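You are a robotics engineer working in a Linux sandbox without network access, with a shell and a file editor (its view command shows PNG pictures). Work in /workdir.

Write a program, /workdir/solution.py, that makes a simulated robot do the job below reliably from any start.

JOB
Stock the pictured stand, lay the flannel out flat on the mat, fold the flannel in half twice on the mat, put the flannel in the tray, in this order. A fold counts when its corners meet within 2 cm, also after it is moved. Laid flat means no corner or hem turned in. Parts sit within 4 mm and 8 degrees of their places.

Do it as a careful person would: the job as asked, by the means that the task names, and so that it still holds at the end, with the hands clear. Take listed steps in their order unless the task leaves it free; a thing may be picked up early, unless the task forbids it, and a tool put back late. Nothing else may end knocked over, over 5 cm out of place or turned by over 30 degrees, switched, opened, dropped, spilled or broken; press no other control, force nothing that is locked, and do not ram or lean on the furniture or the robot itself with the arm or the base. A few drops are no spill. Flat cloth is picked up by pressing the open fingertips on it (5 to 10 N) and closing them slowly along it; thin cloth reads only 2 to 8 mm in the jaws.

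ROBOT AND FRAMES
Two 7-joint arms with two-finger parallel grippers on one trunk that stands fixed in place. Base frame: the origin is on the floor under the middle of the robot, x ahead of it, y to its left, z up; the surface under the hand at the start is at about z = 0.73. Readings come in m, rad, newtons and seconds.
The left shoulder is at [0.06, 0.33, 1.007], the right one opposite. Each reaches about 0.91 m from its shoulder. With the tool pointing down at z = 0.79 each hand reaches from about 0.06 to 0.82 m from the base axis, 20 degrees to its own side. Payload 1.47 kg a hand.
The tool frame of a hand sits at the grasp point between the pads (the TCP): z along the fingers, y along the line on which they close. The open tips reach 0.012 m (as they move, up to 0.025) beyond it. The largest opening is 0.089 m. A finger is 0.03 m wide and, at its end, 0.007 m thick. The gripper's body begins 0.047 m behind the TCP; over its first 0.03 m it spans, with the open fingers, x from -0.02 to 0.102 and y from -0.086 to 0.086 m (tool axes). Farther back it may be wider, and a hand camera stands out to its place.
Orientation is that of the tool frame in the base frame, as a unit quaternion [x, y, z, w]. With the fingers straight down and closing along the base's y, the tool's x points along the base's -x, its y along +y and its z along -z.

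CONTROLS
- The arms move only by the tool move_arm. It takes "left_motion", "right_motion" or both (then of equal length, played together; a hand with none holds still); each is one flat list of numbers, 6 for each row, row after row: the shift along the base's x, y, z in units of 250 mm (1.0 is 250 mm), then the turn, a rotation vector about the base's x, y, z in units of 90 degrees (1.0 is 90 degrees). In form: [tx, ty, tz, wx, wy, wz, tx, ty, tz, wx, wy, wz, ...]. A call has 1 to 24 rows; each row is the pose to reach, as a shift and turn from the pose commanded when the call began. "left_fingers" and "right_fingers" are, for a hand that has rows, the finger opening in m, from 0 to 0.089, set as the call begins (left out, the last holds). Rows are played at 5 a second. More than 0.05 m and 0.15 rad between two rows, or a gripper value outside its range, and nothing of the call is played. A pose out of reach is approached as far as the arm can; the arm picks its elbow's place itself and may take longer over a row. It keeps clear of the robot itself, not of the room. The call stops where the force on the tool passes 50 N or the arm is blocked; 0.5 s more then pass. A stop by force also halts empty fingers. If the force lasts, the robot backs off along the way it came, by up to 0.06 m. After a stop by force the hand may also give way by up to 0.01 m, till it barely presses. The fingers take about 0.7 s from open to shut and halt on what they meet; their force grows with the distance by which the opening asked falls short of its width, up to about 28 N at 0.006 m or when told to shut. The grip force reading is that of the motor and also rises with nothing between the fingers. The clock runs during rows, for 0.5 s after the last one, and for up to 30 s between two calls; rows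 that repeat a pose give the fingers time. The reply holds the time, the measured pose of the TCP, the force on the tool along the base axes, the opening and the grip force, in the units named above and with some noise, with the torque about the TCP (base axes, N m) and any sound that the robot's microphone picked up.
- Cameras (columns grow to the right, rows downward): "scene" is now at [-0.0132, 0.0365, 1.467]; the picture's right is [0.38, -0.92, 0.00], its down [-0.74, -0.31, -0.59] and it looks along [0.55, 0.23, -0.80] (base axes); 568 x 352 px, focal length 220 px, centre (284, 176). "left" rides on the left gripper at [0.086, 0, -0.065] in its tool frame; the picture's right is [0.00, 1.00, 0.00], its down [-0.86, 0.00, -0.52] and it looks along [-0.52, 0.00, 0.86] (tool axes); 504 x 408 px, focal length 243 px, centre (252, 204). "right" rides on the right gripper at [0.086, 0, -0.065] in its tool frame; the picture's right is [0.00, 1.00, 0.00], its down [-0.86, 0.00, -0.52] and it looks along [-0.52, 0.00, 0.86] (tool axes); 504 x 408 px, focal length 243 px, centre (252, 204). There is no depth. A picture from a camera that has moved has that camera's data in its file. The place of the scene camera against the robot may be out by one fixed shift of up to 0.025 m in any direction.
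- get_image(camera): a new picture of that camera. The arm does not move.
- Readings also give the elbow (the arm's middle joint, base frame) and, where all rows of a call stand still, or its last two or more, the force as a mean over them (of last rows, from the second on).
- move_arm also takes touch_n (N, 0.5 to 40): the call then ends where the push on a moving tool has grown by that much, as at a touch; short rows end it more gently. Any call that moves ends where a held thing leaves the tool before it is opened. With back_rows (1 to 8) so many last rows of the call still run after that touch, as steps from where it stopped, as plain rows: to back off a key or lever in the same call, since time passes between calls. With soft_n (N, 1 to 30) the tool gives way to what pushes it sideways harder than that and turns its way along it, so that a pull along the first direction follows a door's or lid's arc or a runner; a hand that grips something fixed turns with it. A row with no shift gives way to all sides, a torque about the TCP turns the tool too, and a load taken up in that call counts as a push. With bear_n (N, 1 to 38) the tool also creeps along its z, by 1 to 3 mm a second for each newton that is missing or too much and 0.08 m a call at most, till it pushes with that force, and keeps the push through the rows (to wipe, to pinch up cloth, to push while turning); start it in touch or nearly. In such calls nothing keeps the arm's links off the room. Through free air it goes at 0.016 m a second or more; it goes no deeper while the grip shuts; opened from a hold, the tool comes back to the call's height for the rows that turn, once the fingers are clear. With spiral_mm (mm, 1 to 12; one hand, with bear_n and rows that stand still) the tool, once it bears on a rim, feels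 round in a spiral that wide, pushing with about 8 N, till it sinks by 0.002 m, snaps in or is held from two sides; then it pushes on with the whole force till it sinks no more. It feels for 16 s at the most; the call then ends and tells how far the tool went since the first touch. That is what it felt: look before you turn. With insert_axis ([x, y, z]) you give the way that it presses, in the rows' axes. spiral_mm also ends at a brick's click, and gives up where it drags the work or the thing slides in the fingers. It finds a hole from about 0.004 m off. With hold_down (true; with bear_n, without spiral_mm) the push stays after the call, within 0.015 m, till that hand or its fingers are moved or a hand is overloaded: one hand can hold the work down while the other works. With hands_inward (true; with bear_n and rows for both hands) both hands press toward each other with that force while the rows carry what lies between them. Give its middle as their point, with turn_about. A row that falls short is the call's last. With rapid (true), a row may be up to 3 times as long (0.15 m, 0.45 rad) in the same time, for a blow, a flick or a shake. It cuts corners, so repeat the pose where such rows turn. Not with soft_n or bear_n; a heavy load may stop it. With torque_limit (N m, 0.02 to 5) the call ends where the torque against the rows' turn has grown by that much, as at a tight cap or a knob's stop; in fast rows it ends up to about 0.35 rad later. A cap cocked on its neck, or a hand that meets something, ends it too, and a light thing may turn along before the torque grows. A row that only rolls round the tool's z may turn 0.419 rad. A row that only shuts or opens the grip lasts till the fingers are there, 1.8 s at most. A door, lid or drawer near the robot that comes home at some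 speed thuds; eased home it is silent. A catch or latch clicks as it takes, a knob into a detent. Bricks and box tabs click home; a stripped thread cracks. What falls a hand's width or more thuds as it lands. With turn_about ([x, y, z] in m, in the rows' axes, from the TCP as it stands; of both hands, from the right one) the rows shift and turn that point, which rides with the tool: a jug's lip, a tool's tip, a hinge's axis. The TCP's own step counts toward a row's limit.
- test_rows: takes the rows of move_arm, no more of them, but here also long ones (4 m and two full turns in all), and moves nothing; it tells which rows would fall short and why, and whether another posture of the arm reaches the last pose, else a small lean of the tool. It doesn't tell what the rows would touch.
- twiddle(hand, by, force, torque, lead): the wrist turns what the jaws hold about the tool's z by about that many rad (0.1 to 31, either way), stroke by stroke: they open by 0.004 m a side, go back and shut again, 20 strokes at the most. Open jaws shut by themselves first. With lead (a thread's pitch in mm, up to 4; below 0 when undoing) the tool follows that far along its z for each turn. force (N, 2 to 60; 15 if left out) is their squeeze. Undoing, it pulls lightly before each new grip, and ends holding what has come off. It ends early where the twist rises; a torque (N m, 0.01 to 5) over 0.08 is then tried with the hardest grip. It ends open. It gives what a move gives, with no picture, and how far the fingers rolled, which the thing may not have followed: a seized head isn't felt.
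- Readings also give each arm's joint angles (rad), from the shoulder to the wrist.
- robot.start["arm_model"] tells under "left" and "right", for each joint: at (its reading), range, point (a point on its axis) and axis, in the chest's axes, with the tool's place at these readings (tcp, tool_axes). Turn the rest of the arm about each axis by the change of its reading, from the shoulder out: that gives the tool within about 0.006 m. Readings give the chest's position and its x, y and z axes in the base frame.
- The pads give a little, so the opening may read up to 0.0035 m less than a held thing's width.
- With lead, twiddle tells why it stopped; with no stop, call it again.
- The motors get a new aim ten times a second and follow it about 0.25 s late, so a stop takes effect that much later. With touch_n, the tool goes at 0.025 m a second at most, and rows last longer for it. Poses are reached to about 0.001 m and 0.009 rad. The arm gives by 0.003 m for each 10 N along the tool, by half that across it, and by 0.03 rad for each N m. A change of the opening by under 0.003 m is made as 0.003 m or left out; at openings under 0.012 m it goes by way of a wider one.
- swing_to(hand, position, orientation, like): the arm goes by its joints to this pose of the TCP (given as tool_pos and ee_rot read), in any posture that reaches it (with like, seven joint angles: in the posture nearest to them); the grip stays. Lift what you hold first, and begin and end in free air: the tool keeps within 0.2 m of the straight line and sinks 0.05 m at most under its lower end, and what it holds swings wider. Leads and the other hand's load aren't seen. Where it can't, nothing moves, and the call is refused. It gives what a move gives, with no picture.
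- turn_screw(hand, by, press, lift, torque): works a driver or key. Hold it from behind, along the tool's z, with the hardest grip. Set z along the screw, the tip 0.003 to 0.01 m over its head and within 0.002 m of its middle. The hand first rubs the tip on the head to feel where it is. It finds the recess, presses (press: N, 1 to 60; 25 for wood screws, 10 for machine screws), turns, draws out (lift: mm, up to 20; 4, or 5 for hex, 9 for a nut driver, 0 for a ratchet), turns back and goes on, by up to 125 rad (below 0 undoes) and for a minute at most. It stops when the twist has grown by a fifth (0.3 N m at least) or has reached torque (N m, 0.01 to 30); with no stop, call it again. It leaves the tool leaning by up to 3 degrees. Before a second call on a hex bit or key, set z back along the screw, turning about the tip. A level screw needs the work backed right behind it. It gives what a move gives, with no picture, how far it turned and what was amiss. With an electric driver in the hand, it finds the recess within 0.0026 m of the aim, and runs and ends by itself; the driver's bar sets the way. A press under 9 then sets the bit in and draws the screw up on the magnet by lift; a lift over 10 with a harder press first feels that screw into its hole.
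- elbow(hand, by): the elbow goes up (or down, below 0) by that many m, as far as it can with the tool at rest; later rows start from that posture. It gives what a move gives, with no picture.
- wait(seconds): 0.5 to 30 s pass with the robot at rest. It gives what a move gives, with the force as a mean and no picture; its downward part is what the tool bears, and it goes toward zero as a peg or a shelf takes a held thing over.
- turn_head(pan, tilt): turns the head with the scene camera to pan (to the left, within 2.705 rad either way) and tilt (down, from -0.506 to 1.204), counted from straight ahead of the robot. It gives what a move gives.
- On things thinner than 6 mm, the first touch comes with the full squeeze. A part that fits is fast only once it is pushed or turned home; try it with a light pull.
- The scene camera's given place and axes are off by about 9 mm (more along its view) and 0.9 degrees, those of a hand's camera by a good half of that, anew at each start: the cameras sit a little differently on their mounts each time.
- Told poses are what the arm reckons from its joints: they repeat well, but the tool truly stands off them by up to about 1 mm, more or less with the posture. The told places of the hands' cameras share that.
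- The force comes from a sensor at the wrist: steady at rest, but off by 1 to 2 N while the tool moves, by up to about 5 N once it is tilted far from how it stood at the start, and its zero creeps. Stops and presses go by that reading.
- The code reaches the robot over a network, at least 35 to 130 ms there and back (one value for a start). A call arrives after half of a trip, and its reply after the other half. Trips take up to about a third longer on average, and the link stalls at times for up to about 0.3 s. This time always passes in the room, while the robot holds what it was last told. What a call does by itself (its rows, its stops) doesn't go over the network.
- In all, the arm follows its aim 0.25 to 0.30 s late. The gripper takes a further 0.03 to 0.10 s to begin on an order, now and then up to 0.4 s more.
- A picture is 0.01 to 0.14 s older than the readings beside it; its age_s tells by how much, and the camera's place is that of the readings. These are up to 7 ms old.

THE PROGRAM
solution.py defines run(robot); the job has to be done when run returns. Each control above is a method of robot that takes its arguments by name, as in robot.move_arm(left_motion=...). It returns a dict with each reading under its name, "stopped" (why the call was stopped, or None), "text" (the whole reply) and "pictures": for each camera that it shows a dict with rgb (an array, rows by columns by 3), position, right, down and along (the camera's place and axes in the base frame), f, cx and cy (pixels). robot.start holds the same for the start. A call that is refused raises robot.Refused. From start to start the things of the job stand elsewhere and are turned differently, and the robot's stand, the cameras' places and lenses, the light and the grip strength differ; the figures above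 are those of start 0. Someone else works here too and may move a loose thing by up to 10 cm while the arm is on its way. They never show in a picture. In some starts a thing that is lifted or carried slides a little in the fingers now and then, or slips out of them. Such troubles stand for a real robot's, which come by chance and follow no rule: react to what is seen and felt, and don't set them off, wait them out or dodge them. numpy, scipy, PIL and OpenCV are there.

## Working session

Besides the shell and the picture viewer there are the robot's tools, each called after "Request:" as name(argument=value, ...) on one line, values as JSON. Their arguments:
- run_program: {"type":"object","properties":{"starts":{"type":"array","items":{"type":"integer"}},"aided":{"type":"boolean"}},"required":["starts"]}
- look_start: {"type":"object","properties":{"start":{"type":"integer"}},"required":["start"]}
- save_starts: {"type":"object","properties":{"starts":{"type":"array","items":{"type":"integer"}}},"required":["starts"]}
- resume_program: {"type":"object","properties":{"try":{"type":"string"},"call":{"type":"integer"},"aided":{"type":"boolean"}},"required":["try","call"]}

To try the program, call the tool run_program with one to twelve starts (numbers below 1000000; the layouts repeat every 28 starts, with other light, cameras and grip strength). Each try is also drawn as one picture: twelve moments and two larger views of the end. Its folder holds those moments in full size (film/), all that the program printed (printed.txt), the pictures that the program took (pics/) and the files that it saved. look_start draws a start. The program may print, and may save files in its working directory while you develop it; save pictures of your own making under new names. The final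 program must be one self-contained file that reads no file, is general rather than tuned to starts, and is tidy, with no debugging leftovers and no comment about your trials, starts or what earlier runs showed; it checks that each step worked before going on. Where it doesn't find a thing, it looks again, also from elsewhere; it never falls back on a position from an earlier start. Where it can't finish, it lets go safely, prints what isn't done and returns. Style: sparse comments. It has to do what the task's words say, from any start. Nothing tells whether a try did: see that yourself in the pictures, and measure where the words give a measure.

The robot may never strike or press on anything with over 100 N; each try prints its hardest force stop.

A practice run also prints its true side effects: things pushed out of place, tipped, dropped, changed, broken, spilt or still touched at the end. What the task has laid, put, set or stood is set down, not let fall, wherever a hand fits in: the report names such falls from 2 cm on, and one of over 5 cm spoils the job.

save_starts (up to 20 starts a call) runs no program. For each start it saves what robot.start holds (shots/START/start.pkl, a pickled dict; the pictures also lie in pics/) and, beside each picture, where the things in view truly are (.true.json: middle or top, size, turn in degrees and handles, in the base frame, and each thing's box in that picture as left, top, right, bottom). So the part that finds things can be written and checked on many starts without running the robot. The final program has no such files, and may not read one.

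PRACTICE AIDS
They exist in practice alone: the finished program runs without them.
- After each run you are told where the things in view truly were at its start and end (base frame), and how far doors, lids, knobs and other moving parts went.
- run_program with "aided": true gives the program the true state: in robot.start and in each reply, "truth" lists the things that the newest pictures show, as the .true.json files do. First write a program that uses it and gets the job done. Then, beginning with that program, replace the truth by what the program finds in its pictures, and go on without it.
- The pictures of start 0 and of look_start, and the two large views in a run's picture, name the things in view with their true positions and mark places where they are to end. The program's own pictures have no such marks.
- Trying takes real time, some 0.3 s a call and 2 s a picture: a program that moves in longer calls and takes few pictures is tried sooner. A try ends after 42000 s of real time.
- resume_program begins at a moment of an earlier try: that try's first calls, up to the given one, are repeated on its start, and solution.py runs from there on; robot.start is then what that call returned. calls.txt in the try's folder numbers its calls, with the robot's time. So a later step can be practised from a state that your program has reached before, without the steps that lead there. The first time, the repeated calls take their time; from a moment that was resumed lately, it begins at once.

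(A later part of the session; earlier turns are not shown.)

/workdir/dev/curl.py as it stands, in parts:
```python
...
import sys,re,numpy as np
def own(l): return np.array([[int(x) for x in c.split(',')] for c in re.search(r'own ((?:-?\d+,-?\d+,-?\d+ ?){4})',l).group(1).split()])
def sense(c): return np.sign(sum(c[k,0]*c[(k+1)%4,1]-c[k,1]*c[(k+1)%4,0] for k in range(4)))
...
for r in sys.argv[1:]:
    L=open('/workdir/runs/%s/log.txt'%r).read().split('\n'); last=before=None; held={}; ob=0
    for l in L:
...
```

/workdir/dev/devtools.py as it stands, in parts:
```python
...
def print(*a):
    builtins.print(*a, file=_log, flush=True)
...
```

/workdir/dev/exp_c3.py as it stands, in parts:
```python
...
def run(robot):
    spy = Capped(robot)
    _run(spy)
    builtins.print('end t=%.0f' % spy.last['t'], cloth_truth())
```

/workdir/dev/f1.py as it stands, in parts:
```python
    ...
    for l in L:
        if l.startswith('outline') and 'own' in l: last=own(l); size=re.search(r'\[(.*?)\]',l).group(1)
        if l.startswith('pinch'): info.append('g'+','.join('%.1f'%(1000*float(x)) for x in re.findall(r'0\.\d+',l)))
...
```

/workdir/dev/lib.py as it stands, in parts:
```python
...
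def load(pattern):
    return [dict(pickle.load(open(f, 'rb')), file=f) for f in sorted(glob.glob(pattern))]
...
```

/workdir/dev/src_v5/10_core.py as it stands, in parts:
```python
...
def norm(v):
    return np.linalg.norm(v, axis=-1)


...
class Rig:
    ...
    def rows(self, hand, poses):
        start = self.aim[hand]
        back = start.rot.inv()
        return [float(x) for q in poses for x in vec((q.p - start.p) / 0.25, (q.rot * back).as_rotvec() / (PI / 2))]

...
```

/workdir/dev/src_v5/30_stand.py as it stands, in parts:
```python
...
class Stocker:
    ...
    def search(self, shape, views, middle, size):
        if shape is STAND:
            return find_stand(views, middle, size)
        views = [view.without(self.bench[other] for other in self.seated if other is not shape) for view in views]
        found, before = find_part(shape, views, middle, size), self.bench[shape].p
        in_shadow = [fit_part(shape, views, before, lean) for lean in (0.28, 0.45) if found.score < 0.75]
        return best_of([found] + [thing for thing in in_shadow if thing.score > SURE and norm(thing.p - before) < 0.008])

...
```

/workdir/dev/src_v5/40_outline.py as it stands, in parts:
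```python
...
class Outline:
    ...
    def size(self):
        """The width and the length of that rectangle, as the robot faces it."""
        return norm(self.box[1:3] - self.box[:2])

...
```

View /workdir/view/a.png

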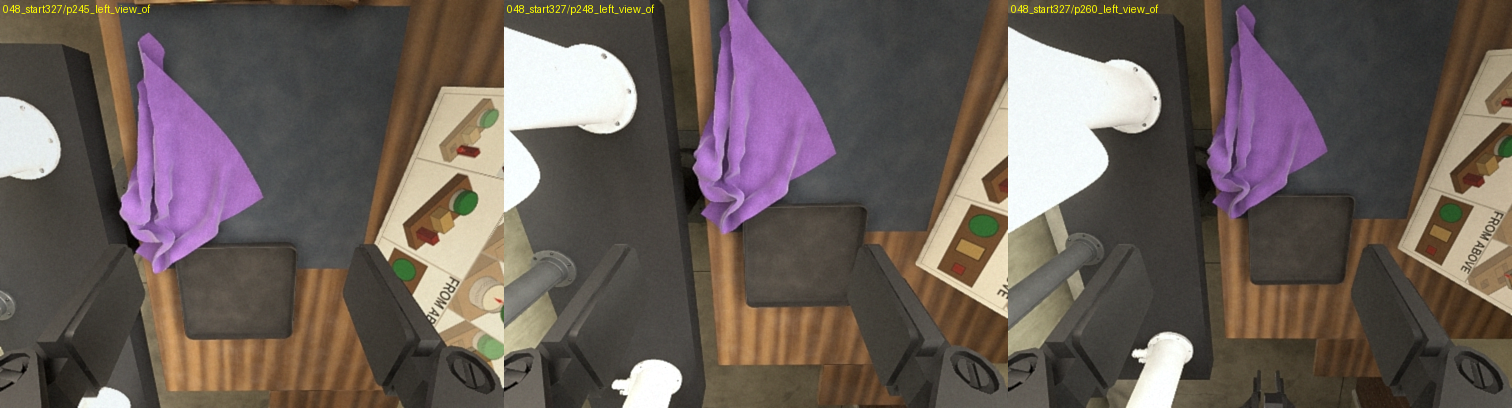

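```bash
cd /workdir; cat > dev/f2.py <<'E'
"""f2.py run...: how the corners move during the second fold's pinches"""
import sys,re,numpy as np
def own(l): return np.array([[int(x) for x in c.split(',')] for c in re.search(r'own ((?:-?\d+,-?\d+,-?\d+ ?){4})',l).group(1).split()])
for r in sys.argv[1:]:
    L=open('/workdir/runs/%s/log.txt'%r).read().split('\n'); last=before=flat=None; rows=[]
    for l in L:
        if l.startswith('outline') and 'own' in l: last=own(l); size=re.search(r'\[(.*?)\]',l).group(1)
        if l.startswith(('shut','undone','high','down')) and 'own' in l: rows.append((l.split()[0],own(l)))
        if l.startswith('pinch'): rows.append((l.split()[2][2]+' g'+','.join('%.1f'%(1000*float(x)) for x in re.findall(r'0\.\d+',l)),None))
        if l.startswith('STEP'):
            if 'once' in l: flat=before
            if 'again' in l or 'tray' in l:
                o=np.argsort(flat[:,1]); T=sorted(o[:2],key=lambda k:flat[k,0]); B=sorted(o[2:],key=lambda k:flat[k,0])
                order=[T[1],B[1],B[0],T[0]]
                def rel(c): m=c[order].mean(0); return 'dx%s dy%s z%s'%tuple(str([int(v) for v in x]).replace(' ','') for x in (c[order,0]-m[0],c[order,1]-m[1],c[order,2]))
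            if 'again' in l:
                u=(before[T[1]]+before[B[1]]-before[T[0]]-before[B[0]])[:2]; u=u/np.linalg.norm(u); s=''
                for tag,c in rows:
                    if c is None: s+=' '+tag
                    elif tag in('shut','undone'): d=(c-before)[:,:2]@u; s+=' | %s T%d,%d B%d,%d'%(tag[0],d[T[0]],-d[T[1]],d[B[0]],-d[B[1]])
                    elif tag=='high': s+='\n      hang z%s'%c[order,2].tolist()
                print(r[-3:],s,' => ',rel(last),'%.0fx%.0f'%tuple(1000*float(x) for x in size.split()))
            if 'tray' in l: print('      tray',rel(last),'%.0fx%.0f'%tuple(1000*float(x) for x in size.split()))
            before=last; rows=[]
E
python3 dev/f2.py $(ls runs | grep -E '^(045|048)_'); python3 -c "
import pickle,glob
f=sorted(glob.glob('/workdir/runs/048_start331/p*.pkl'))[-1]
print(pickle.load(open(f,'rb'))['truth'].get('flannel'))"
```

```text
280  | s T2,3 B1,2 l g2.2 | s T14,18 B8,4 r g2.2 | s T32,35 B20,15 r g4.1
      hang z[64, 46, 44, 70]  =>  dx[12,28,25,-65] dy[-18,-8,-8,34] z[1,2,1,1] 172x184
283  | s T0,0 B0,0 l g2.4 | s T0,0 B0,0 r g2.4 | s T0,0 B0,0 r g3.6
      hang z[1, 4, 7, 9]  =>  dx[152,172,-161,-162] dy[-138,148,143,-153] z[1,4,7,9] 179x184
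287  | s T1,4 B1,3 l g3.6 | s T14,19 B13,18 r g6.8
      hang z[48, 41, 41, 51]  =>  dx[2,5,1,-8] dy[0,-1,4,-3] z[15,11,1,1] 175x175
      tray dx[0,2,0,-2] dy[0,-1,2,0] z[17,15,6,5] 173x173
294  | s T2,3 B1,3 l g4.4 | s T14,20 B13,20 r g4.7
      hang z[56, 41, 45, 51]  =>  dx[0,8,3,-11] dy[0,0,3,-4] z[10,3,1,1] 173x175
      tray dx[-5,6,4,-5] dy[0,0,0,-1] z[15,8,6,5] 172x173
298  | s T2,2 B2,2 l g4.0 | s T15,18 B14,16 r g6.0
      hang z[46, 36, 34, 45]  =>  dx[0,7,2,-10] dy[2,0,4,-5] z[17,3,2,1] 174x174
      tray dx[-7,1,3,1] dy[0,-4,1,3] z[21,8,7,5] 173x170
301  | s T3,4 B4,4 l g3.6 | s T17,14 B17,14 r g6.0
      hang z[43, 39, 37, 54]  =>  dx[3,5,4,-12] dy[0,1,0,-3] z[6,4,3,1] 174x174
      tray dx[0,1,1,-1] dy[0,1,-5,4] z[10,8,7,5] 174x172
304  | s T3,2 B3,2 l g3.6 | s T13,16 B10,5 r g2.4 | s T31,39 B23,21 r g3.6
      hang z[77, 51, 44, 72]  =>  dx[-3,15,10,-21] dy[-12,2,0,8] z[10,1,1,1] 176x182
318  | s T6,1 B5,1 l g3.2 | s T19,17 B18,14 r g4.4
      hang z[62, 39, 42, 49]  =>  dx[-9,11,7,-8] dy[6,-4,6,-8] z[19,2,1,1] 176x177
      tray dx[-18,8,6,2] dy[2,-2,2,-1] z[24,8,6,5] 174x177
319  | s T3,1 B3,2 l g4.0 | s T21,18 B18,18 r g4.0 | u T18,14 B15,17 | s T38,29 B33,33 r g5.3
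      hang z[76, 62, 65, 72]  =>  dx[1,10,8,-20] dy[7,0,8,-15] z[21,3,1,1] 185x176
320  | s T4,1 B5,2 l g4.0 | s T20,18 B17,17 r g4.0 | u T16,19 B16,26 | s T38,28 B32,35 r g5.9
      hang z[59, 54, 55, 60]  =>  dx[1,3,2,-6] dy[-1,-1,9,-7] z[15,11,1,1] 176x177
      tray dx[-4,2,0,0] dy[-3,3,7,-6] z[18,17,7,5] 174x171
321  | s T2,2 B2,1 l g3.5 | s T17,16 B11,8 r g2.4 | u T15,13 B7,1 | s T31,33 B23,15 r g4.0 | u T29,28 B20,10 | s T34,34 B25,15 r g4.0 | u T33,32 B24,14  =>  dx[136,149,-152,-134] dy[3,18,-9,-11] z[4,1,1,12] 174x298
324  | s T5,2 B4,2 l g4.0 | s T20,17 B18,16 r g4.4 | u T15,14 B13,14 | s T36,31 B34,32 r g5.3
      hang z[67, 52, 52, 59]  =>  dx[-3,5,3,-5] dy[9,-4,-1,-4] z[18,2,1,1] 173x175
      tray dx[-11,6,5,0] dy[4,-1,-1,0] z[22,8,7,5] 172x173
325  | s T3,1 B0,0 l g2.7 | s T21,13 B14,15 r g3.3 | u T17,5 B9,7 | s T39,29 B30,32 r g4.5
      hang z[59, 46, 45, 57]  =>  dx[1,9,10,-20] dy[-7,11,-2,0] z[10,3,4,1] 177x175
      tray dx[-6,8,10,-12] dy[-10,12,-2,0] z[14,8,9,5] 176x184
330  | s T4,2 B4,2 l g4.0 | s T22,15 B21,13 r g4.0 | u T16,11 B15,9 | s T34,32 B23,18 r g4.0 | u T30,51 B21,36 | s T53,52 B38,37 r g4.5
      hang z[70, 55, 54, 76]  =>  dx[19,19,17,-55] dy[-9,-5,-9,24] z[3,2,1,1] 174x176
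      tray dx[1,3,1,-5] dy[3,5,-3,-5] z[8,7,7,5] 174x174
331  | s T2,3 B1,0 l g2.4 | s T13,19 B8,8 r g2.4 | u T14,15 B7,2 | s T22,19 B11,4 r g2.4 | u T24,22 B9,2 | s T31,35 B12,4 r g2.4 | u T33,33 B10,0  =>  dx[140,160,-169,-130] dy[-2,22,0,-20] z[1,6,1,1] 172x325
331  | s T5,2 B4,3 l g4.0 | s T34,29 B34,30 r g6.7
      hang z[56, 52, 52, 56]  =>  dx[3,3,1,-7] dy[-1,3,0,-1] z[8,4,4,1] 176x175
      tray dx[0,1,2,-2] dy[-1,4,-2,-1] z[14,8,7,5] 172x173
335  | s T6,1 B4,1 l g3.1 | s T27,25 B19,16 r g4.0 | u T24,21 B12,14 | s T41,28 B21,20 r g4.0 | u T44,30 B25,22 | s T59,43 B37,34 r g4.3
      hang z[93, 66, 62, 73]  =>  dx[-6,19,15,-28] dy[-4,6,16,-18] z[8,6,1,1] 184x186
{'name': 'flannel', 'centre': [0.388, -0.119, 0.738], 'corners': [[0.288, -0.052, 0.745], [0.318, -0.211, 0.741], [0.482, -0.184, 0.737], [0.449, -0.019, 0.751]], 'top_z': 0.751, 'own_corners': [[0.482, -0.184, 0.737], [0.477, -0.183, 0.735], [0.479, -0.183, 0.744], [0.481, -0.178, 0.738]], 'lies_open': 0.26}
```

```bash
cd /workdir; cat > dev/f1.py <<'E'
"""f1.py run...: corners before/while/after the first fold"""
import sys,re,numpy as np
def own(l): return np.array([[int(x) for x in c.split(',')] for c in re.search(r'own ((?:-?\d+,-?\d+,-?\d+ ?){4})',l).group(1).split()])
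f=lambda x:str([int(round(v)) for v in x]).replace(' ','')
for r in sys.argv[1:]:
    L=open('/workdir/runs/%s/log.txt'%r).read().split('\n'); last=None; before=None; info=[]; st={}
    for l in L:
        if l.startswith('outline') and 'own' in l: last=own(l); size=re.search(r'\[(.*?)\]',l).group(1)
        if l.startswith('pinch'): info.append('g'+','.join('%.1f'%(1000*float(x)) for x in re.findall(r'0\.\d+',l)))
        if l.startswith(('high','down','shut')): st.setdefault(l.split()[0],own(l)); st.setdefault(l.split()[0]+'l',l)
        if l.startswith('plan'): marks=np.array([[float(x) for x in m.split(',')] for m in re.findall(r'\(array\(\[(.*?)\]\)',l)])*1000; yaws=re.findall(r'float64\((-?[\d.]+)\)\)[],]',l)
        if l.startswith('STEP'):
            if 'once' in l and 'high' in st:
                o=np.argsort(before[:,1]); T=sorted(o[:2],key=lambda k:before[k,0]); B=sorted(o[2:],key=lambda k:before[k,0])
                def diff(c):
                    u=(c[T[1]]+c[B[1]]-c[T[0]]-c[B[0]])[:2]; u=u/np.linalg.norm(u); w=np.array([u[1],-u[0]])
                    return [(c[t]-c[b])[:2]@u for t,b in zip(T,B)],[(c[t]-c[b])[:2]@w for t,b in zip(T,B)],[(c[t]-c[b])[2] for t,b in zip(T,B)],w
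                w=diff(before)[3]
                err=[(marks[1-k]-(before[T[k]]+before[B[k]])[:2]/2)@w for k in (0,1)]
                mv=[[(st['shut'][c]-before[c])[:2]@w*s for c,s in ((T[k],-1),(B[k],1))] for k in (0,1)]
                print(r[-3:],'flat shear',f(diff(before)[0]),'markerr',f(err),'in',f(mv[0]),f(mv[1]),'| hang x',f(diff(st['high'])[0]),'z',f(diff(st['high'])[2]),'| down x',f(diff(st['down'])[0]),'| end x',f(diff(last)[0]),'len',f(diff(last)[1]),'z',f(diff(last)[2]),' '.join(info),yaws[-2:])
            before=last; info=[]; st={}
E
python3 dev/f1.py $(ls runs | grep -E '^(045|048)_')
```

```text
280 flat shear [5,12] markerr [-1,-2] in [20,11] [16,18] | hang x [0,11] z [3,0] | down x [6,7] | end x [7,7] len [1,4] z [2,1] g3.0,2.2 ['-3.15', '-0.01']
283 flat shear [-13,-26] markerr [-1,7] in [20,17] [16,18] | hang x [-10,-29] z [2,-3] | down x [-10,-29] | end x [-10,-29] len [297,286] z [2,-3] g2.1,2.7 ['-3.13', '0.01']
287 flat shear [-3,-7] markerr [0,1] in [17,15] [16,17] | hang x [3,-2] z [-2,4] | down x [0,-3] | end x [0,-2] len [5,-1] z [8,2] g2.7,2.7 ['-3.14', '-0.0']
294 flat shear [4,-12] markerr [0,0] in [16,16] [18,16] | hang x [-4,-9] z [1,2] | down x [0,-8] | end x [0,-8] len [3,2] z [3,7] g2.9,2.9 ['-3.18', '-0.03']
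298 flat shear [-1,-8] markerr [2,3] in [18,17] [16,16] | hang x [5,-4] z [0,9] | down x [3,-6] | end x [3,-6] len [4,-2] z [12,12] g2.8,2.8 ['-3.13', '0.01']
301 flat shear [5,0] markerr [2,2] in [20,15] [16,17] | hang x [10,1] z [1,4] | down x [10,0] | end x [10,0] len [0,-1] z [16,2] g2.9,2.9 ['-3.18', '-0.04']
304 flat shear [6,8] markerr [0,-1] in [20,15] [16,18] | hang x [-2,7] z [4,-3] | down x [8,1] | end x [8,1] len [-1,5] z [2,6] g2.7,2.7 ['-3.15', '-0.0']
310 flat shear [6,6] markerr [2,5] in [21,13] [8,32] | hang x [4,13] z [6,-8] | down x [9,9] | end x [9,8] len [4,23] z [-4,6] g2.1,2.9 ['-3.25', '-0.11']
318 flat shear [-14,-19] markerr [0,4] in [17,17] [13,18] | hang x [-5,-17] z [-4,9] | down x [-2,-15] | end x [-2,-15] len [8,-4] z [11,14] g2.8,2.8 ['-3.12', '0.02']
319 flat shear [-41,-23] markerr [1,6] in [14,14] [16,17] | hang x [-10,-14] z [-4,8] | down x [-6,-17] | end x [-6,-18] len [10,-1] z [2,16] g2.9,2.4 ['-3.1', '0.04']
319 flat shear [-13,-26] markerr [2,10] in [18,14] [16,16] | hang x [-3,-11] z [1,12] | down x [0,-13] | end x [0,-13] len [1,-7] z [7,2] g2.9,2.4 ['-3.11', '0.03']
320 flat shear [-5,-6] markerr [3,1] in [5,0] [19,20] | hang x [-8,-4] z [-13,0] | down x [-6,-5] | end x [-6,-5] len [17,5] z [8,3] g2.8,0.0 g1.5 ['-3.04', '0.1']
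321 flat shear [7,13] markerr [4,0] in [20,16] [16,18] | hang x [6,12] z [3,-4] | down x [9,5] | end x [9,5] len [1,4] z [11,1] g2.9,2.4 ['-3.15', '-0.01']
324 flat shear [-4,-17] markerr [2,5] in [18,15] [15,17] | hang x [2,-13] z [0,4] | down x [0,-15] | end x [0,-15] len [-1,-6] z [8,14] g2.7,2.7 ['-3.13', '0.01']
325 flat shear [4,9] markerr [4,6] in [20,9] [14,16] | hang x [-12,2] z [38,-13] | down x [-6,-4] | end x [-6,-5] len [-36,28] z [0,6] g2.1,2.1 ['-3.18', '-0.03']
325 flat shear [3,1] markerr [5,3] in [19,15] [16,19] | hang x [-11,-12] z [34,-3] | down x [-9,-17] | end x [-8,-17] len [-33,6] z [13,0] g2.7,1.2 g2.7 ['-3.14', '0.0']
330 flat shear [4,10] markerr [4,1] in [18,18] [17,18] | hang x [1,0] z [-2,-7] | down x [3,1] | end x [3,1] len [3,2] z [8,1] g3.2,2.7 ['-3.14', '-0.0']
331 flat shear [11,16] markerr [1,1] in [10,12] [13,19] | hang x [3,14] z [3,-6] | down x [13,11] | end x [13,11] len [8,5] z [1,1] g2.9,1.9 ['-3.2', '-0.06']
331 flat shear [5,6] markerr [3,0] in [19,15] [13,16] | hang x [1,1] z [2,-3] | down x [4,0] | end x [4,0] len [-3,4] z [12,6] g2.9,2.9 ['-3.14', '-0.0']
335 flat shear [-6,-4] markerr [1,1] in [13,10] [20,18] | hang x [-9,-5] z [0,-3] | down x [-10,-13] | end x [-10,-12] len [1,14] z [0,-1] g2.5,2.8 ['-3.13', '0.01']
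```

```bash
cd /workdir; cat > dev/shear.py <<'E'
"""shear.py run...: material shear (diagonal 0-2 less 1-3, /1.414) after each pass, and when hanging"""
import sys,re,numpy as np
def own(l): return np.array([[int(x) for x in c.split(',')] for c in re.search(r'own ((?:-?\d+,-?\d+,-?\d+ ?){4})',l).group(1).split()])
def sense(c): return np.sign(sum(c[k,0]*c[(k+1)%4,1]-c[k,1]*c[(k+1)%4,0] for k in range(4)))
n=np.linalg.norm
for r in sys.argv[1:]:
    L=open('/workdir/runs/%s/log.txt'%r).read().split('\n'); s=''; h=None
    for l in L:
        if l.startswith('hang'): h=own(l)
        if l.startswith('outline') and 'own' in l: c=own(l); o=float(re.search(r'open ([\d.]+)',l).group(1))
        if l.startswith('STEP'):
            if 'flat' in l and o>0.93 and h is not None:
                sh=lambda c:(n(c[0]-c[2])-n(c[1]-c[3]))/1.414
                k=np.argsort(-h[:,2]); top=sorted(k[:2],key=lambda i:h[i,1]); bot=sorted(k[2:],key=lambda i:h[i,1])
                s+='  | %+d hang %+.0f (dz top %+d bot %+d, dy %+d) lay %+.0f'%(sense(c),sh(h),h[top[1],2]-h[top[0],2],h[bot[1],2]-h[bot[0],2],(h[bot,1].sum()-h[top,1].sum())/2,sh(c))
            elif 'flat' in l: s+=' .'
            h=None
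    print(r[-3:],s)
E
python3 dev/shear.py $(ls runs | grep -E '^(045|048)_')
```

```text
280  .  | -1 hang +8 (dz top -22 bot +0, dy -18) lay +11 .
283  . .  | +1 hang -8 (dz top -23 bot -12, dy +241) lay +37  | -1 hang +37 (dz top -27 bot +2, dy -307) lay +28 . . . .
287  . .  | +1 hang +6 (dz top +11 bot -5, dy +8) lay +5 .
290 
291 
293   | +1 hang +31 (dz top -21 bot -23, dy +9) lay +25 .  | -1 hang +13 (dz top -4 bot -1, dy -14) lay +12 . . . .  | -1 hang +10 (dz top -6 bot -2, dy -13) lay +6 . .
294  .  | -1 hang +24 (dz top -29 bot -30, dy -4) lay +4 .
298   | +1 hang +52 (dz top -38 bot +94, dy +70) lay +19  | -1 hang +3 (dz top -21 bot -7, dy -16) lay +10 .  | -1 hang +25 (dz top +1 bot -4, dy -26) lay +3 .  | +1 hang -3 (dz top +17 bot -5, dy +3) lay +4 .
299 
301  . .  | -1 hang +16 (dz top -18 bot -20, dy -1) lay +1 .  | +1 hang +3 (dz top -6 bot -10, dy -10) lay +3 .
304  .  | +1 hang +43 (dz top -22 bot -46, dy +10) lay +43 . .  | -1 hang +4 (dz top -25 bot -1, dy -16) lay +7 .
307  . . .  | -1 hang +18 (dz top -1 bot -13, dy -24) lay +10 . . .
310  .  | -1 hang +29 (dz top -14 bot -32, dy -49) lay +17  | -1 hang +30 (dz top -10 bot -20, dy +15) lay +20 . .  | +1 hang +19 (dz top -12 bot -6, dy +9) lay +14  | -1 hang +11 (dz top -16 bot -7, dy -22) lay +6
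318  . . . .  | +1 hang +21 (dz top -11 bot -24, dy +4) lay +17
319  . . .  | +1 hang +26 (dz top -13 bot -51, dy -5) lay +42  | +1 hang +32 (dz top -21 bot -47, dy +0) lay +31 . . .  | -1 hang +12 (dz top -11 bot -23, dy -4) lay +19
320  . .  | +1 hang +10 (dz top +8 bot -6, dy +11) lay +6
321   | +1 hang +29 (dz top -17 bot -25, dy +8) lay +30  | -1 hang +10 (dz top -6 bot +0, dy -12) lay +10 .  | +1 hang +14 (dz top -3 bot +8, dy -12) lay +46  | -1 hang +22 (dz top -4 bot +24, dy -11) lay +37  | -1 hang +17 (dz top -3 bot -17, dy +6) lay +22  | -1 hang +10 (dz top -2 bot +7, dy -8) lay +17
324  .  | -1 hang +9 (dz top -8 bot -17, dy -3) lay +11
325   | +1 hang +33 (dz top -19 bot -50, dy +0) lay +20  | -1 hang +5 (dz top -31 bot -8, dy -24) lay +6 . . .  | +1 hang -3 (dz top -30 bot -24, dy -29) lay +4  | -1 hang -0 (dz top -7 bot -6, dy -5) lay +2
327 
330   | +1 hang +31 (dz top -17 bot -27, dy +9) lay +43  | -1 hang +2 (dz top +25 bot -4, dy +12) lay +9  | +1 hang +3 (dz top -6 bot -5, dy -7) lay +7
331   | +1 hang +28 (dz top -20 bot -36, dy +1) lay +28  | -1 hang +6 (dz top -34 bot -6, dy -25) lay +14 . .  | +1 hang +4 (dz top -15 bot -4, dy -13) lay +6
333  . . . . . . . . . . . . . . . . . . . . .
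335  . .  | +1 hang -1 (dz top -7 bot -5, dy -6) lay +5 . . .  | -1 hang +20 (dz top -8 bot -5, dy +14) lay +14  | +1 hang +30 (dz top -3 bot +1, dy -30) lay +31
```

```bash
cd /workdir
grep -n -A32 "STEP.*t=663" runs/048_start310/log.txt | cut -c1-230; grep -n -E "tray" runs/048_start310/log.txt | cut -c1-200; head -60 runs/048_start310/log.txt | cut -c1-170
```

```text
151:STEP lay the flannel out flat -> 0 t=663
152-spot [-0.0187  0.0048] Spot(middle=array([0.4307, 0.1999]), way=array([-1.,  0.]), run_up=np.float64(0.0685487050848046))
153-choose 2.23 [('left', array([0.5968, 0.3657]), np.float64(-1.7), np.True_, 'c0[0, 0, 3]'), ('right', array([0.5825, 0.0455]), np.float64(-4.78), np.True_, 'c1[-7, -6, 1]')]
154-near left [-0.2042  0.5404] c0[0, 0, 3]
155-  aloft left 8.1
156-  aloft left 1.5
157-  shut [0.0]
158-shut open 0.98 top 0.744  own 596,367,1 576,40,1 245,42,2 266,368,1 [] []
159-pinch True ['left'] [0.0]
160-near left [-0.5692  0.8006] c0[0, 0, 1]
161-  aloft left 8.1
162-  aloft left 1.3
163-  shut [0.0013]
164-shut open 0.96 top 0.758  own 567,363,1 577,43,1 245,42,2 266,367,1 [] []
165-pinch True ['left'] [0.0008]
166-near left [-8.9574 -4.7771] c0[3, 1, 8]
167-  shut [0.0029]
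168-shut open 0.94 top 0.746  own 559,357,16 577,43,1 246,43,3 268,370,1 [] []
169-pinch True ['left'] [0.0016]
170-near right [-6.3007 -4.768 ] c1[1, 2, 1]
171-  aloft right -0.2
172-  shut [0.0039]
173-shut open 0.92 top 0.759  own 580,360,1 552,60,10 254,36,3 269,366,1 [array([0.5426, 0.3501, 0.7572])] [0.0016]
174-pinch True ['right'] [0.0021]
175-stretched 0.29523942057800384 0.3192212340983702 0.0008 0.0021
176-hang open 0.17 top 1.067  own 705,34,46 664,46,324 651,-19,18 505,18,3 [array([0.6668, 0.3569, 1.0372]), array([0.6667, 0.0426, 1.0442])] [0.0008, 0.0021]
177-outline 0.421 uneven 270.6 [0.2282 0.33  ] open 0.41 top 0.782  own 540,72,20 243,35,17 548,1,1 423,20,1
178-STEP lay the flannel out flat -> 0 t=782
179-spot [-0.0187  0.0048] Spot(middle=array([0.4307, 0.1999]), way=array([-1.,  0.]), run_up=np.float64(0.0685487050848046))
180-choose 3.72 [('right', array([ 0.5559, -0.0714]), np.float64(-4.58), np.True_, 'c2[-8, 72, 1]'), ('left', array([0.5495, 0.1543]), np.float64(-1.42), np.True_, 'c0[-10, -82, 20]')]
181-!! 524 ['raise_elbow', 'hover'] ['right hand out of reach, approached as far as the arm can: row 1']
182-elbow right 0.10712977084822992 [0.2031, -0.2189, 1.2431] [0.733, 0.482, -0.25, 1.85, 0.168, 0.846, 1.836]
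183-near right [-13.2937   5.749 ] c2[5, 67, 1]
4:tray 0.61 [[-1.2  0.3 -0. ] t0.0/0 y0.1]
84:tray 0.6071609736996941 [[-0.2  0.4 -0. ] t0.0/0 y0.8]
85:tray again 0.7605190656742602 [ 0.0011  0.0011 -0.    ] goal [ 0.    -0.042  0.   ] -0.19999999999999998
86:tray grip 0.0029 [ 0.1  -0.46 -0.57]
87:tray slid 0.0029 [ 0.19  0.22 -0.13] [0.     0.0004 0.    ]
88:tray 0.6523339004099219 [[ 0.   0.6 -0. ] t0.0/0 y-0.5]
253:The flannel is not folded and in the tray: time cap.
leaflet 0.86 [[ 0.3 -0.6 -0.5] t0.0/0 y-0.4]
mat 0.75 [[-0.5  0.1  0. ] t0.0/0 y0.0]
board 0.66 [[-0.1 -0.4 -0. ] t0.0/0 y-0.6]
tray 0.61 [[-1.2  0.3 -0. ] t0.0/0 y0.1]
stand 0.97 [[-0.3 -0.7 -0.7] t0.0/0 y0.2]
tin 0.83 [[-0.6 -0.7 -0.1] t0.0/0]
lid 0.77 [[ 0.4 -0.5  0.8] t0.0/0]
block 0.86 [[-0.2 -0.8 -0.9] t15.9/16 y0.0]
rouge 0.87 [[-0.3 -0.1 -0.7] t90.0/90 y27.2] 
wall 0.5996406007375367 {'left': array([-0.    , -0.0005,  0.0129,  0.008 ,  0.0055, -0.0013]), 'right': array([ 0.0009, -0.0097, -0.0027, -0.0023,  0.0034,  0.0002])}
inspect stand 0.9576666141814641 [[-0.2 -0.5 -0.2] t0.0/0 y0.1]
moving stand [-0.064  -0.0112  0.0002] 0.1999999999999993
last look 0.90568595426146 [ 0.1594  0.275  -0.3509] [[-0.1 -0.2 -0.6] t0.0/0 y0.1]
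gripped 0.0801 [-0.16  0.27  0.45]
inspect stand 0.9486846598103933 [[-0.2  0.   0. ] t0.0/0 y-0.1]
inspect tin 0.8873528743180226 [[-0.6 -0.4  0.2] t0.0/0]
grasp tin True [0.3944 0.5486 0.7793] -2.0943950914218394 [-0. -0.] 0.052 0.49213864587997797
last look 0.9035911977105552 [ 0.1265  0.2717 -0.0647] [[-0.5 -0.2  0.1] t0.3/0]
gripped 0.0515 [-0.11  0.23  0.22]
in hand tin 0.8347420968132202 [-0.0759 -0.1575  0.388 ] [[-0.8  0.  -0.1] t0.1/0]
check stand 0.8968867037583103 [-0.291  -0.0468 -0.6812] [[-0.5 -0.  -0.7] t0.0/0 y-0.2]
in hand tin 0.8447096927266732 [ 0.1213 -0.2187 -0.0219] [[-0.2 -0.1 -0.9] t0.1/0]
lowered tin -0.00017221710094916798 [0.1 0.6 0.1]
check stand 0.9060055484244023 [-0.0414 -0.0131  0.3065] [[-0.5 -0.  -0.4] t0.1/0 y-0.1]
sits tin 0.7439565746196042 [-0.3174 -0.5378 -1.0438] 1.5499539016058672 [[ 0.9  0.4 -0.4] t0.1/0]
inspect lid 0.8219031974423942 [[-0.3 -0.8  0.5] t0.0/0]
grasp lid True [0.2727 0.4962 0.7649] -1.047197338389263 [0. 0.] 0.055 0.0015925383696840404
last look 0.689132478917946 [-1.0625  0.5431  0.0956] [[-1.3 -0.3  0.6] t2.7/0]
gripped 0.0549 [-0.4   0.34  0.41]
in hand lid 0.8402586932827558 [ 0.0215 -0.3729  0.5009] [[ 0.1  0.1 -0.8] t0.4/1]
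check stand 0.8929387971694454 [ 0.4019  0.058  -0.4005] [[-0.1  0.  -0.8] t0.2/0 y-0.1]
in hand lid 0.8411311721793768 [-0.1185 -0.364   0.1986] [[-0.3 -0.5 -1.2] t0.3/0]
lowered lid 0.0048212608931685885 [ 0.   0.4 -0.2]
spiral -0.0004787391068313829 
check stand 0.9027710916987044 [-0.2257  0.5694  0.0897] [[-0.4 -0.4 -0.7] t0.2/0 y0.1]
sits lid 0.7518878204372172 [-1.0387  0.885   0.2808] 0.04628048808493648 [[ 0.7 -1.4 -1.3] t0.2/0]
lid touch 0.0003496689043406276
press 15 -0.0005503310956593843 [-3.26 -1.72 12.19] 
press 24 -0.0017503310956594742 [-6.95 -4.69 22.24] heard: snap
inspect block 0.8302483028062803 [[-0.7 -0.5  0.2] t14.2/16 y-0.6]
grasp block True [0.3894 0.415  0.778 ] -1.1046966671299079 [-0.0043  0.2475] 0.05 0.371962531450693
last look 0.8274761529383122 [ 0.1621  0.6807 -0.1857] [[-0.6  0.2 -0. ] t14.0/16 y-0.3]
gripped 0.0491 [ 0.07 -0.01  0.65]
in hand block 0.7651669726870514 [-0.8147 -0.0461  0.8538] [[-0.8 -0.3 -0.5] t1.3/2 y-0.3]
check stand 0.8660071780384878 [0.5764 0.2019 0.0646] [[ 0.2 -0.2 -0.6] t0.2/0 y0.1]
in hand block 0.7282619829630048 [-0.0166 -0.2339  0.082 ] [[-1.1 -0.4 -0.4] t0.5/1 y0.1]
lowered block 0.0007676478269624809 [-0.3  0.8  0.2]
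check stand 0.935884385591826 [-0.2162  0.2748 -0.0024] [[-0.   0.1 -0.6] t0.2/0 y0.1]
sits block 0.7772861536203481 [-0.2869 -0.0348 -0.3357] 0.09516283121012328 [[-1.1 -1.3 -0.6] t0.2/0 y0.1]
inspect rouge 0.8553634044730863 [[-0.3  0.2 -0.5] t90.0/90 y2.2]
grasp rouge False [0.2682 0.6708 0.7626] -1.4750877309818522 [-0.0669  0.6968] 0.022 2.578898723850761
last look 0.8431455734949209 [0.1712 0.4661 0.033 ] [[-0.2  0.7 -0.5] t89.8/90 y15.1]
gripped 0.0221 [0.71 0.53 1.27]
in hand rouge 0.8191643534636565 [ 0.3446 -0.4307  0.7048] [[-0.2  0.7 -0.7] t87.4/90 y5.2]
!! 152 ['release', 'set_down'] ['left hand out of reach, approached as far as the arm can: row 3 (row 3: joint 1 at its end (1 is at the shoulder); short by 0.006 m and 0
unwind left [-3.061, 1.077, 1.182, 2.882, -0.752, 0.188, 1.96]
!! 154 ['travel', 'unwind'] ['left hand out of reach, approached as far as the arm can: row 1 (row 1: joint 1 at its end (1 is at the shoulder); short by 0.033 m and 0.0 
unwound left [-0.305, -0.328, 0.155, 2.358, 0.059, 1.11, 1.257]
inspect rouge 0.4547731410357001 [[-6.4 29.4 18.9] t9.9/180 y-26.6]
inspect rouge 0.9116127472271992 [[ 0.2 -0.1  0.9] t0.0/180 y-0.1]
```

```bash
cd /workdir; head -40 runs/048_start321/log.txt | cut -c1-200; grep -B3 -A3 "^471 " runs/048_start331/trace.txt | cut -c1-400; grep -A12 "t=621" runs/048_start331/log.txt | cut -c1-300
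```

```text
leaflet 0.80 [[ 2.1  5.6 -0.5] t0.0/0 y-0.2]
mat 0.71 [[-0. -0. -0.] t0.0/0 y0.0]
board 0.68 [[ 0.5 -0.6 -0. ] t0.0/0 y-0.3]
tray 0.62 [[-3.3  1.8 -0. ] t0.0/0 y-0.2]
stand 0.96 [[-0.1  0.4 -0.6] t0.0/0 y0.4]
tin 0.75 [[ 1.7  2.7 -2.2] t8.2/20]
lid 0.80 [[0.6 0.9 0.8] t9.7/0]
block 0.89 [[-0.8  0.3 -1. ] t23.6/20 y1.2]
rouge 0.93 [[ 0.2 -0.1 -0.2] t0.0/0 y1.1] 
wall 0.6023588686338333 {'left': array([ 0.0011,  0.0053, -0.0047,  0.0009, -0.0023,  0.0005]), 'right': array([ 0.    , -0.0009,  0.0035,  0.0022,  0.0062, -0.0021])}
inspect stand 0.9597538952558914 [[-0.   0.1 -0.4] t0.0/0 y0.4]
moving stand [-0.0397  0.0611  0.0004] 0.39999999999999947
last look 0.9026952043797158 [ 0.331  -0.0942 -0.4007] [[ 0.3  0.  -0.8] t0.0/0 y0.4]
gripped 0.08 [-0.17 -0.09  0.37]
inspect stand 0.9498379195254409 [[ 0.2  0.3 -0.4] t0.0/0 y0.3]
inspect tin 0.8437099331926332 [[ 0.3 -0.2  0.9] t20.1/20]
grasp tin True [0.514  0.6396 0.7839] -1.8384308441223327 [0.0684 0.0359] 0.052 2.177424912068135
last look 0.7075888320390743 [0.3288 1.2577 0.2245] [[0.6 1.1 1.1] t21.0/20]
gripped 0.0512 [ 0.09 -0.02 -0.13]
in hand tin 0.7228526984308836 [0.6057 0.156  0.0293] [[0.2 1.  0.7] t7.8/0]
check stand 0.9339287819042559 [ 0.1495 -0.075  -0.3445] [[ 0.4  0.3 -0.7] t0.0/0 y0.3]
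in hand tin 0.681190949448739 [ 0.4347 -0.0919 -0.1401] [[0.2 1.3 1. ] t6.4/0]
inspect stand 0.9655781716729261 [[ 0.1  0.2 -0.4] t0.0/0 y0.4]
inspect tin 0.8703601040217818 [[0.3 0.1 0.1] t0.0/0]
grasp tin True [0.2963 0.4891 0.7791] -1.8325946076634216 [-0. -0.] 0.052 0.48674829120570173
last look 0.8618198497128798 [-0.1237  0.4848  0.0273] [[0.1 0.6 0.1] t0.2/0]
gripped 0.052 [ 0.38 -0.07 -0.01]
in hand tin 0.736769945855826 [-0.1894  0.051   0.5103] [[-0.2 -0.3 -0.8] t0.3/0]
check stand 0.9055130997975737 [ 0.1314 -0.441  -0.4478] [[ 0.3 -0.2 -0.8] t0.0/0 y0.3]
in hand tin 0.7950478377387067 [ 0.2068  0.42   -0.0068] [[ 0.1  0.1 -0.2] t0.2/0]
lowered tin 0.00011046274370540843 [-0.3 -0.1  0.2]
check stand 0.9137791570789755 [ 0.0775 -0.0239  0.1487] [[ 0.3 -0.2 -0.7] t0.0/0 y0.4]
sits tin 0.9105596411043541 [0.1551 0.0638 0.5275] 0.15885527071845026 [[-0.4  0.1 -0.7] t0.0/0]
inspect lid 0.8211712226469665 [[0.3 0.5 0.7] t0.0/0]
grasp lid True [0.3963 0.4585 0.7651] -3.6651905787448533 [0. 0.] 0.055 0.05295466272419842
last look 0.7867264479386418 [ 0.4002 -0.9492 -0.0215] [[ 0.7 -0.5  0.7] t0.6/0]
gripped 0.0547 [ 0.16 -0.22  0.23]
in hand lid 0.8577371115793505 [ 0.6066  0.5298 -0.0756] [[ 0.4 -0.7 -0.5] t0.4/0]
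check stand 0.8659553294605543 [-0.0749  0.0752 -0.4222] [[ 0.3 -0.2 -1.1] t0.1/0 y0.3]
in hand lid 0.8517845164946288 [-0.129  -0.26   -0.1373] [[ 0.7 -0.1 -0.2] t0.2/0]
468 travel<hover<take_tip move_arm t=652.3 {'left_fingers': 0.044} | l [0.291, 0.291, 0.8156] F[0.82, -0.12, -0.67] g0.0444/0.1 J[0.0, -0.6, 0.2, 3.1, 0.1, 0.7, 1.7] 
469 take_tip<take_hem<spread get_image left 
470 can_play<travel<hover test_rows  ['every row is in reach']
471 travel<hover<take_tip move_arm t=654.0 {'left_fingers': 0.044} | l [0.2845, 0.2181, 0.8279] F[0.48, 4.42, 9.4] g0.0444/0.1 J[0.2, -0.6, 0.3, 3.0, 0.3, 0.7, 1.9] ['stopped in row 6 (right hand): the force on the tool passed its limit at 50 N (the readings are from after the stop) (hand on the other arm); the commanded pose is now the measured one']
472 let_go<run move_arm t=655.3 {'left_fingers': 0.03} | l [0.2835, 0.2193, 0.8564] F[-0.1, 2.4, -4.4] g0.03/0.1 J[0.2, -0.7, 0.3, 2.9, 0.2, 0.9, 1.9] 
473 can_play<travel<park test_rows  ['every row is in reach']
474 travel<park<let_go move_arm t=658.4 {} | l [0.3596, 0.5208, 0.9497] F[-0.2, 0.38, 0.03] g0.0304/0.0 J[-0.2, -0.4, -0.4, 2.5, -0.2, 1.1, 0.9] 
STEP fold the flannel again -> 0 t=621
spot [-0.0187  0.0334] Spot(middle=array([0.4316, 0.229 ]), way=array([-1.,  0.]), run_up=0.08)
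choose 3.40 [('right', array([0.2733, 0.1541]), np.float64(-1.63), np.True_, 'c2[-4, 0, 1]'), ('left', array([0.2792, 0.3026]), np.float64(-1.52), np.True_, 'c2[-10, -149, 1]')]
near right [-4.4434 -0.9952] c2[0, 1, 1]
  aloft right 1.1
  aloft right 0.3
  shut [0.0029]
shut open 0.45 top 0.767 PAIRS 21 33 own 575,150,1 303,136,1 296,156,1 597,174,6 [] []
pinch True ['right'] [0.0029]
near left None c2[17, -202, 19]
!! 471 ['travel', 'hover'] ['stopped in row 6 (right hand): the force on the tool passed its limit at 50 N (the readings are from after the stop) (hand on the other arm); the commanded pose is now the measured one']
outline 0.503 uneven 190.1 [0.1855 0.3418] open 0.5 top 0.764 PAIRS 32 47 own 568,148,1 316,65,1 270,73,1 587,173,6
STEP lay the flannel out flat -> 0 t=671
```

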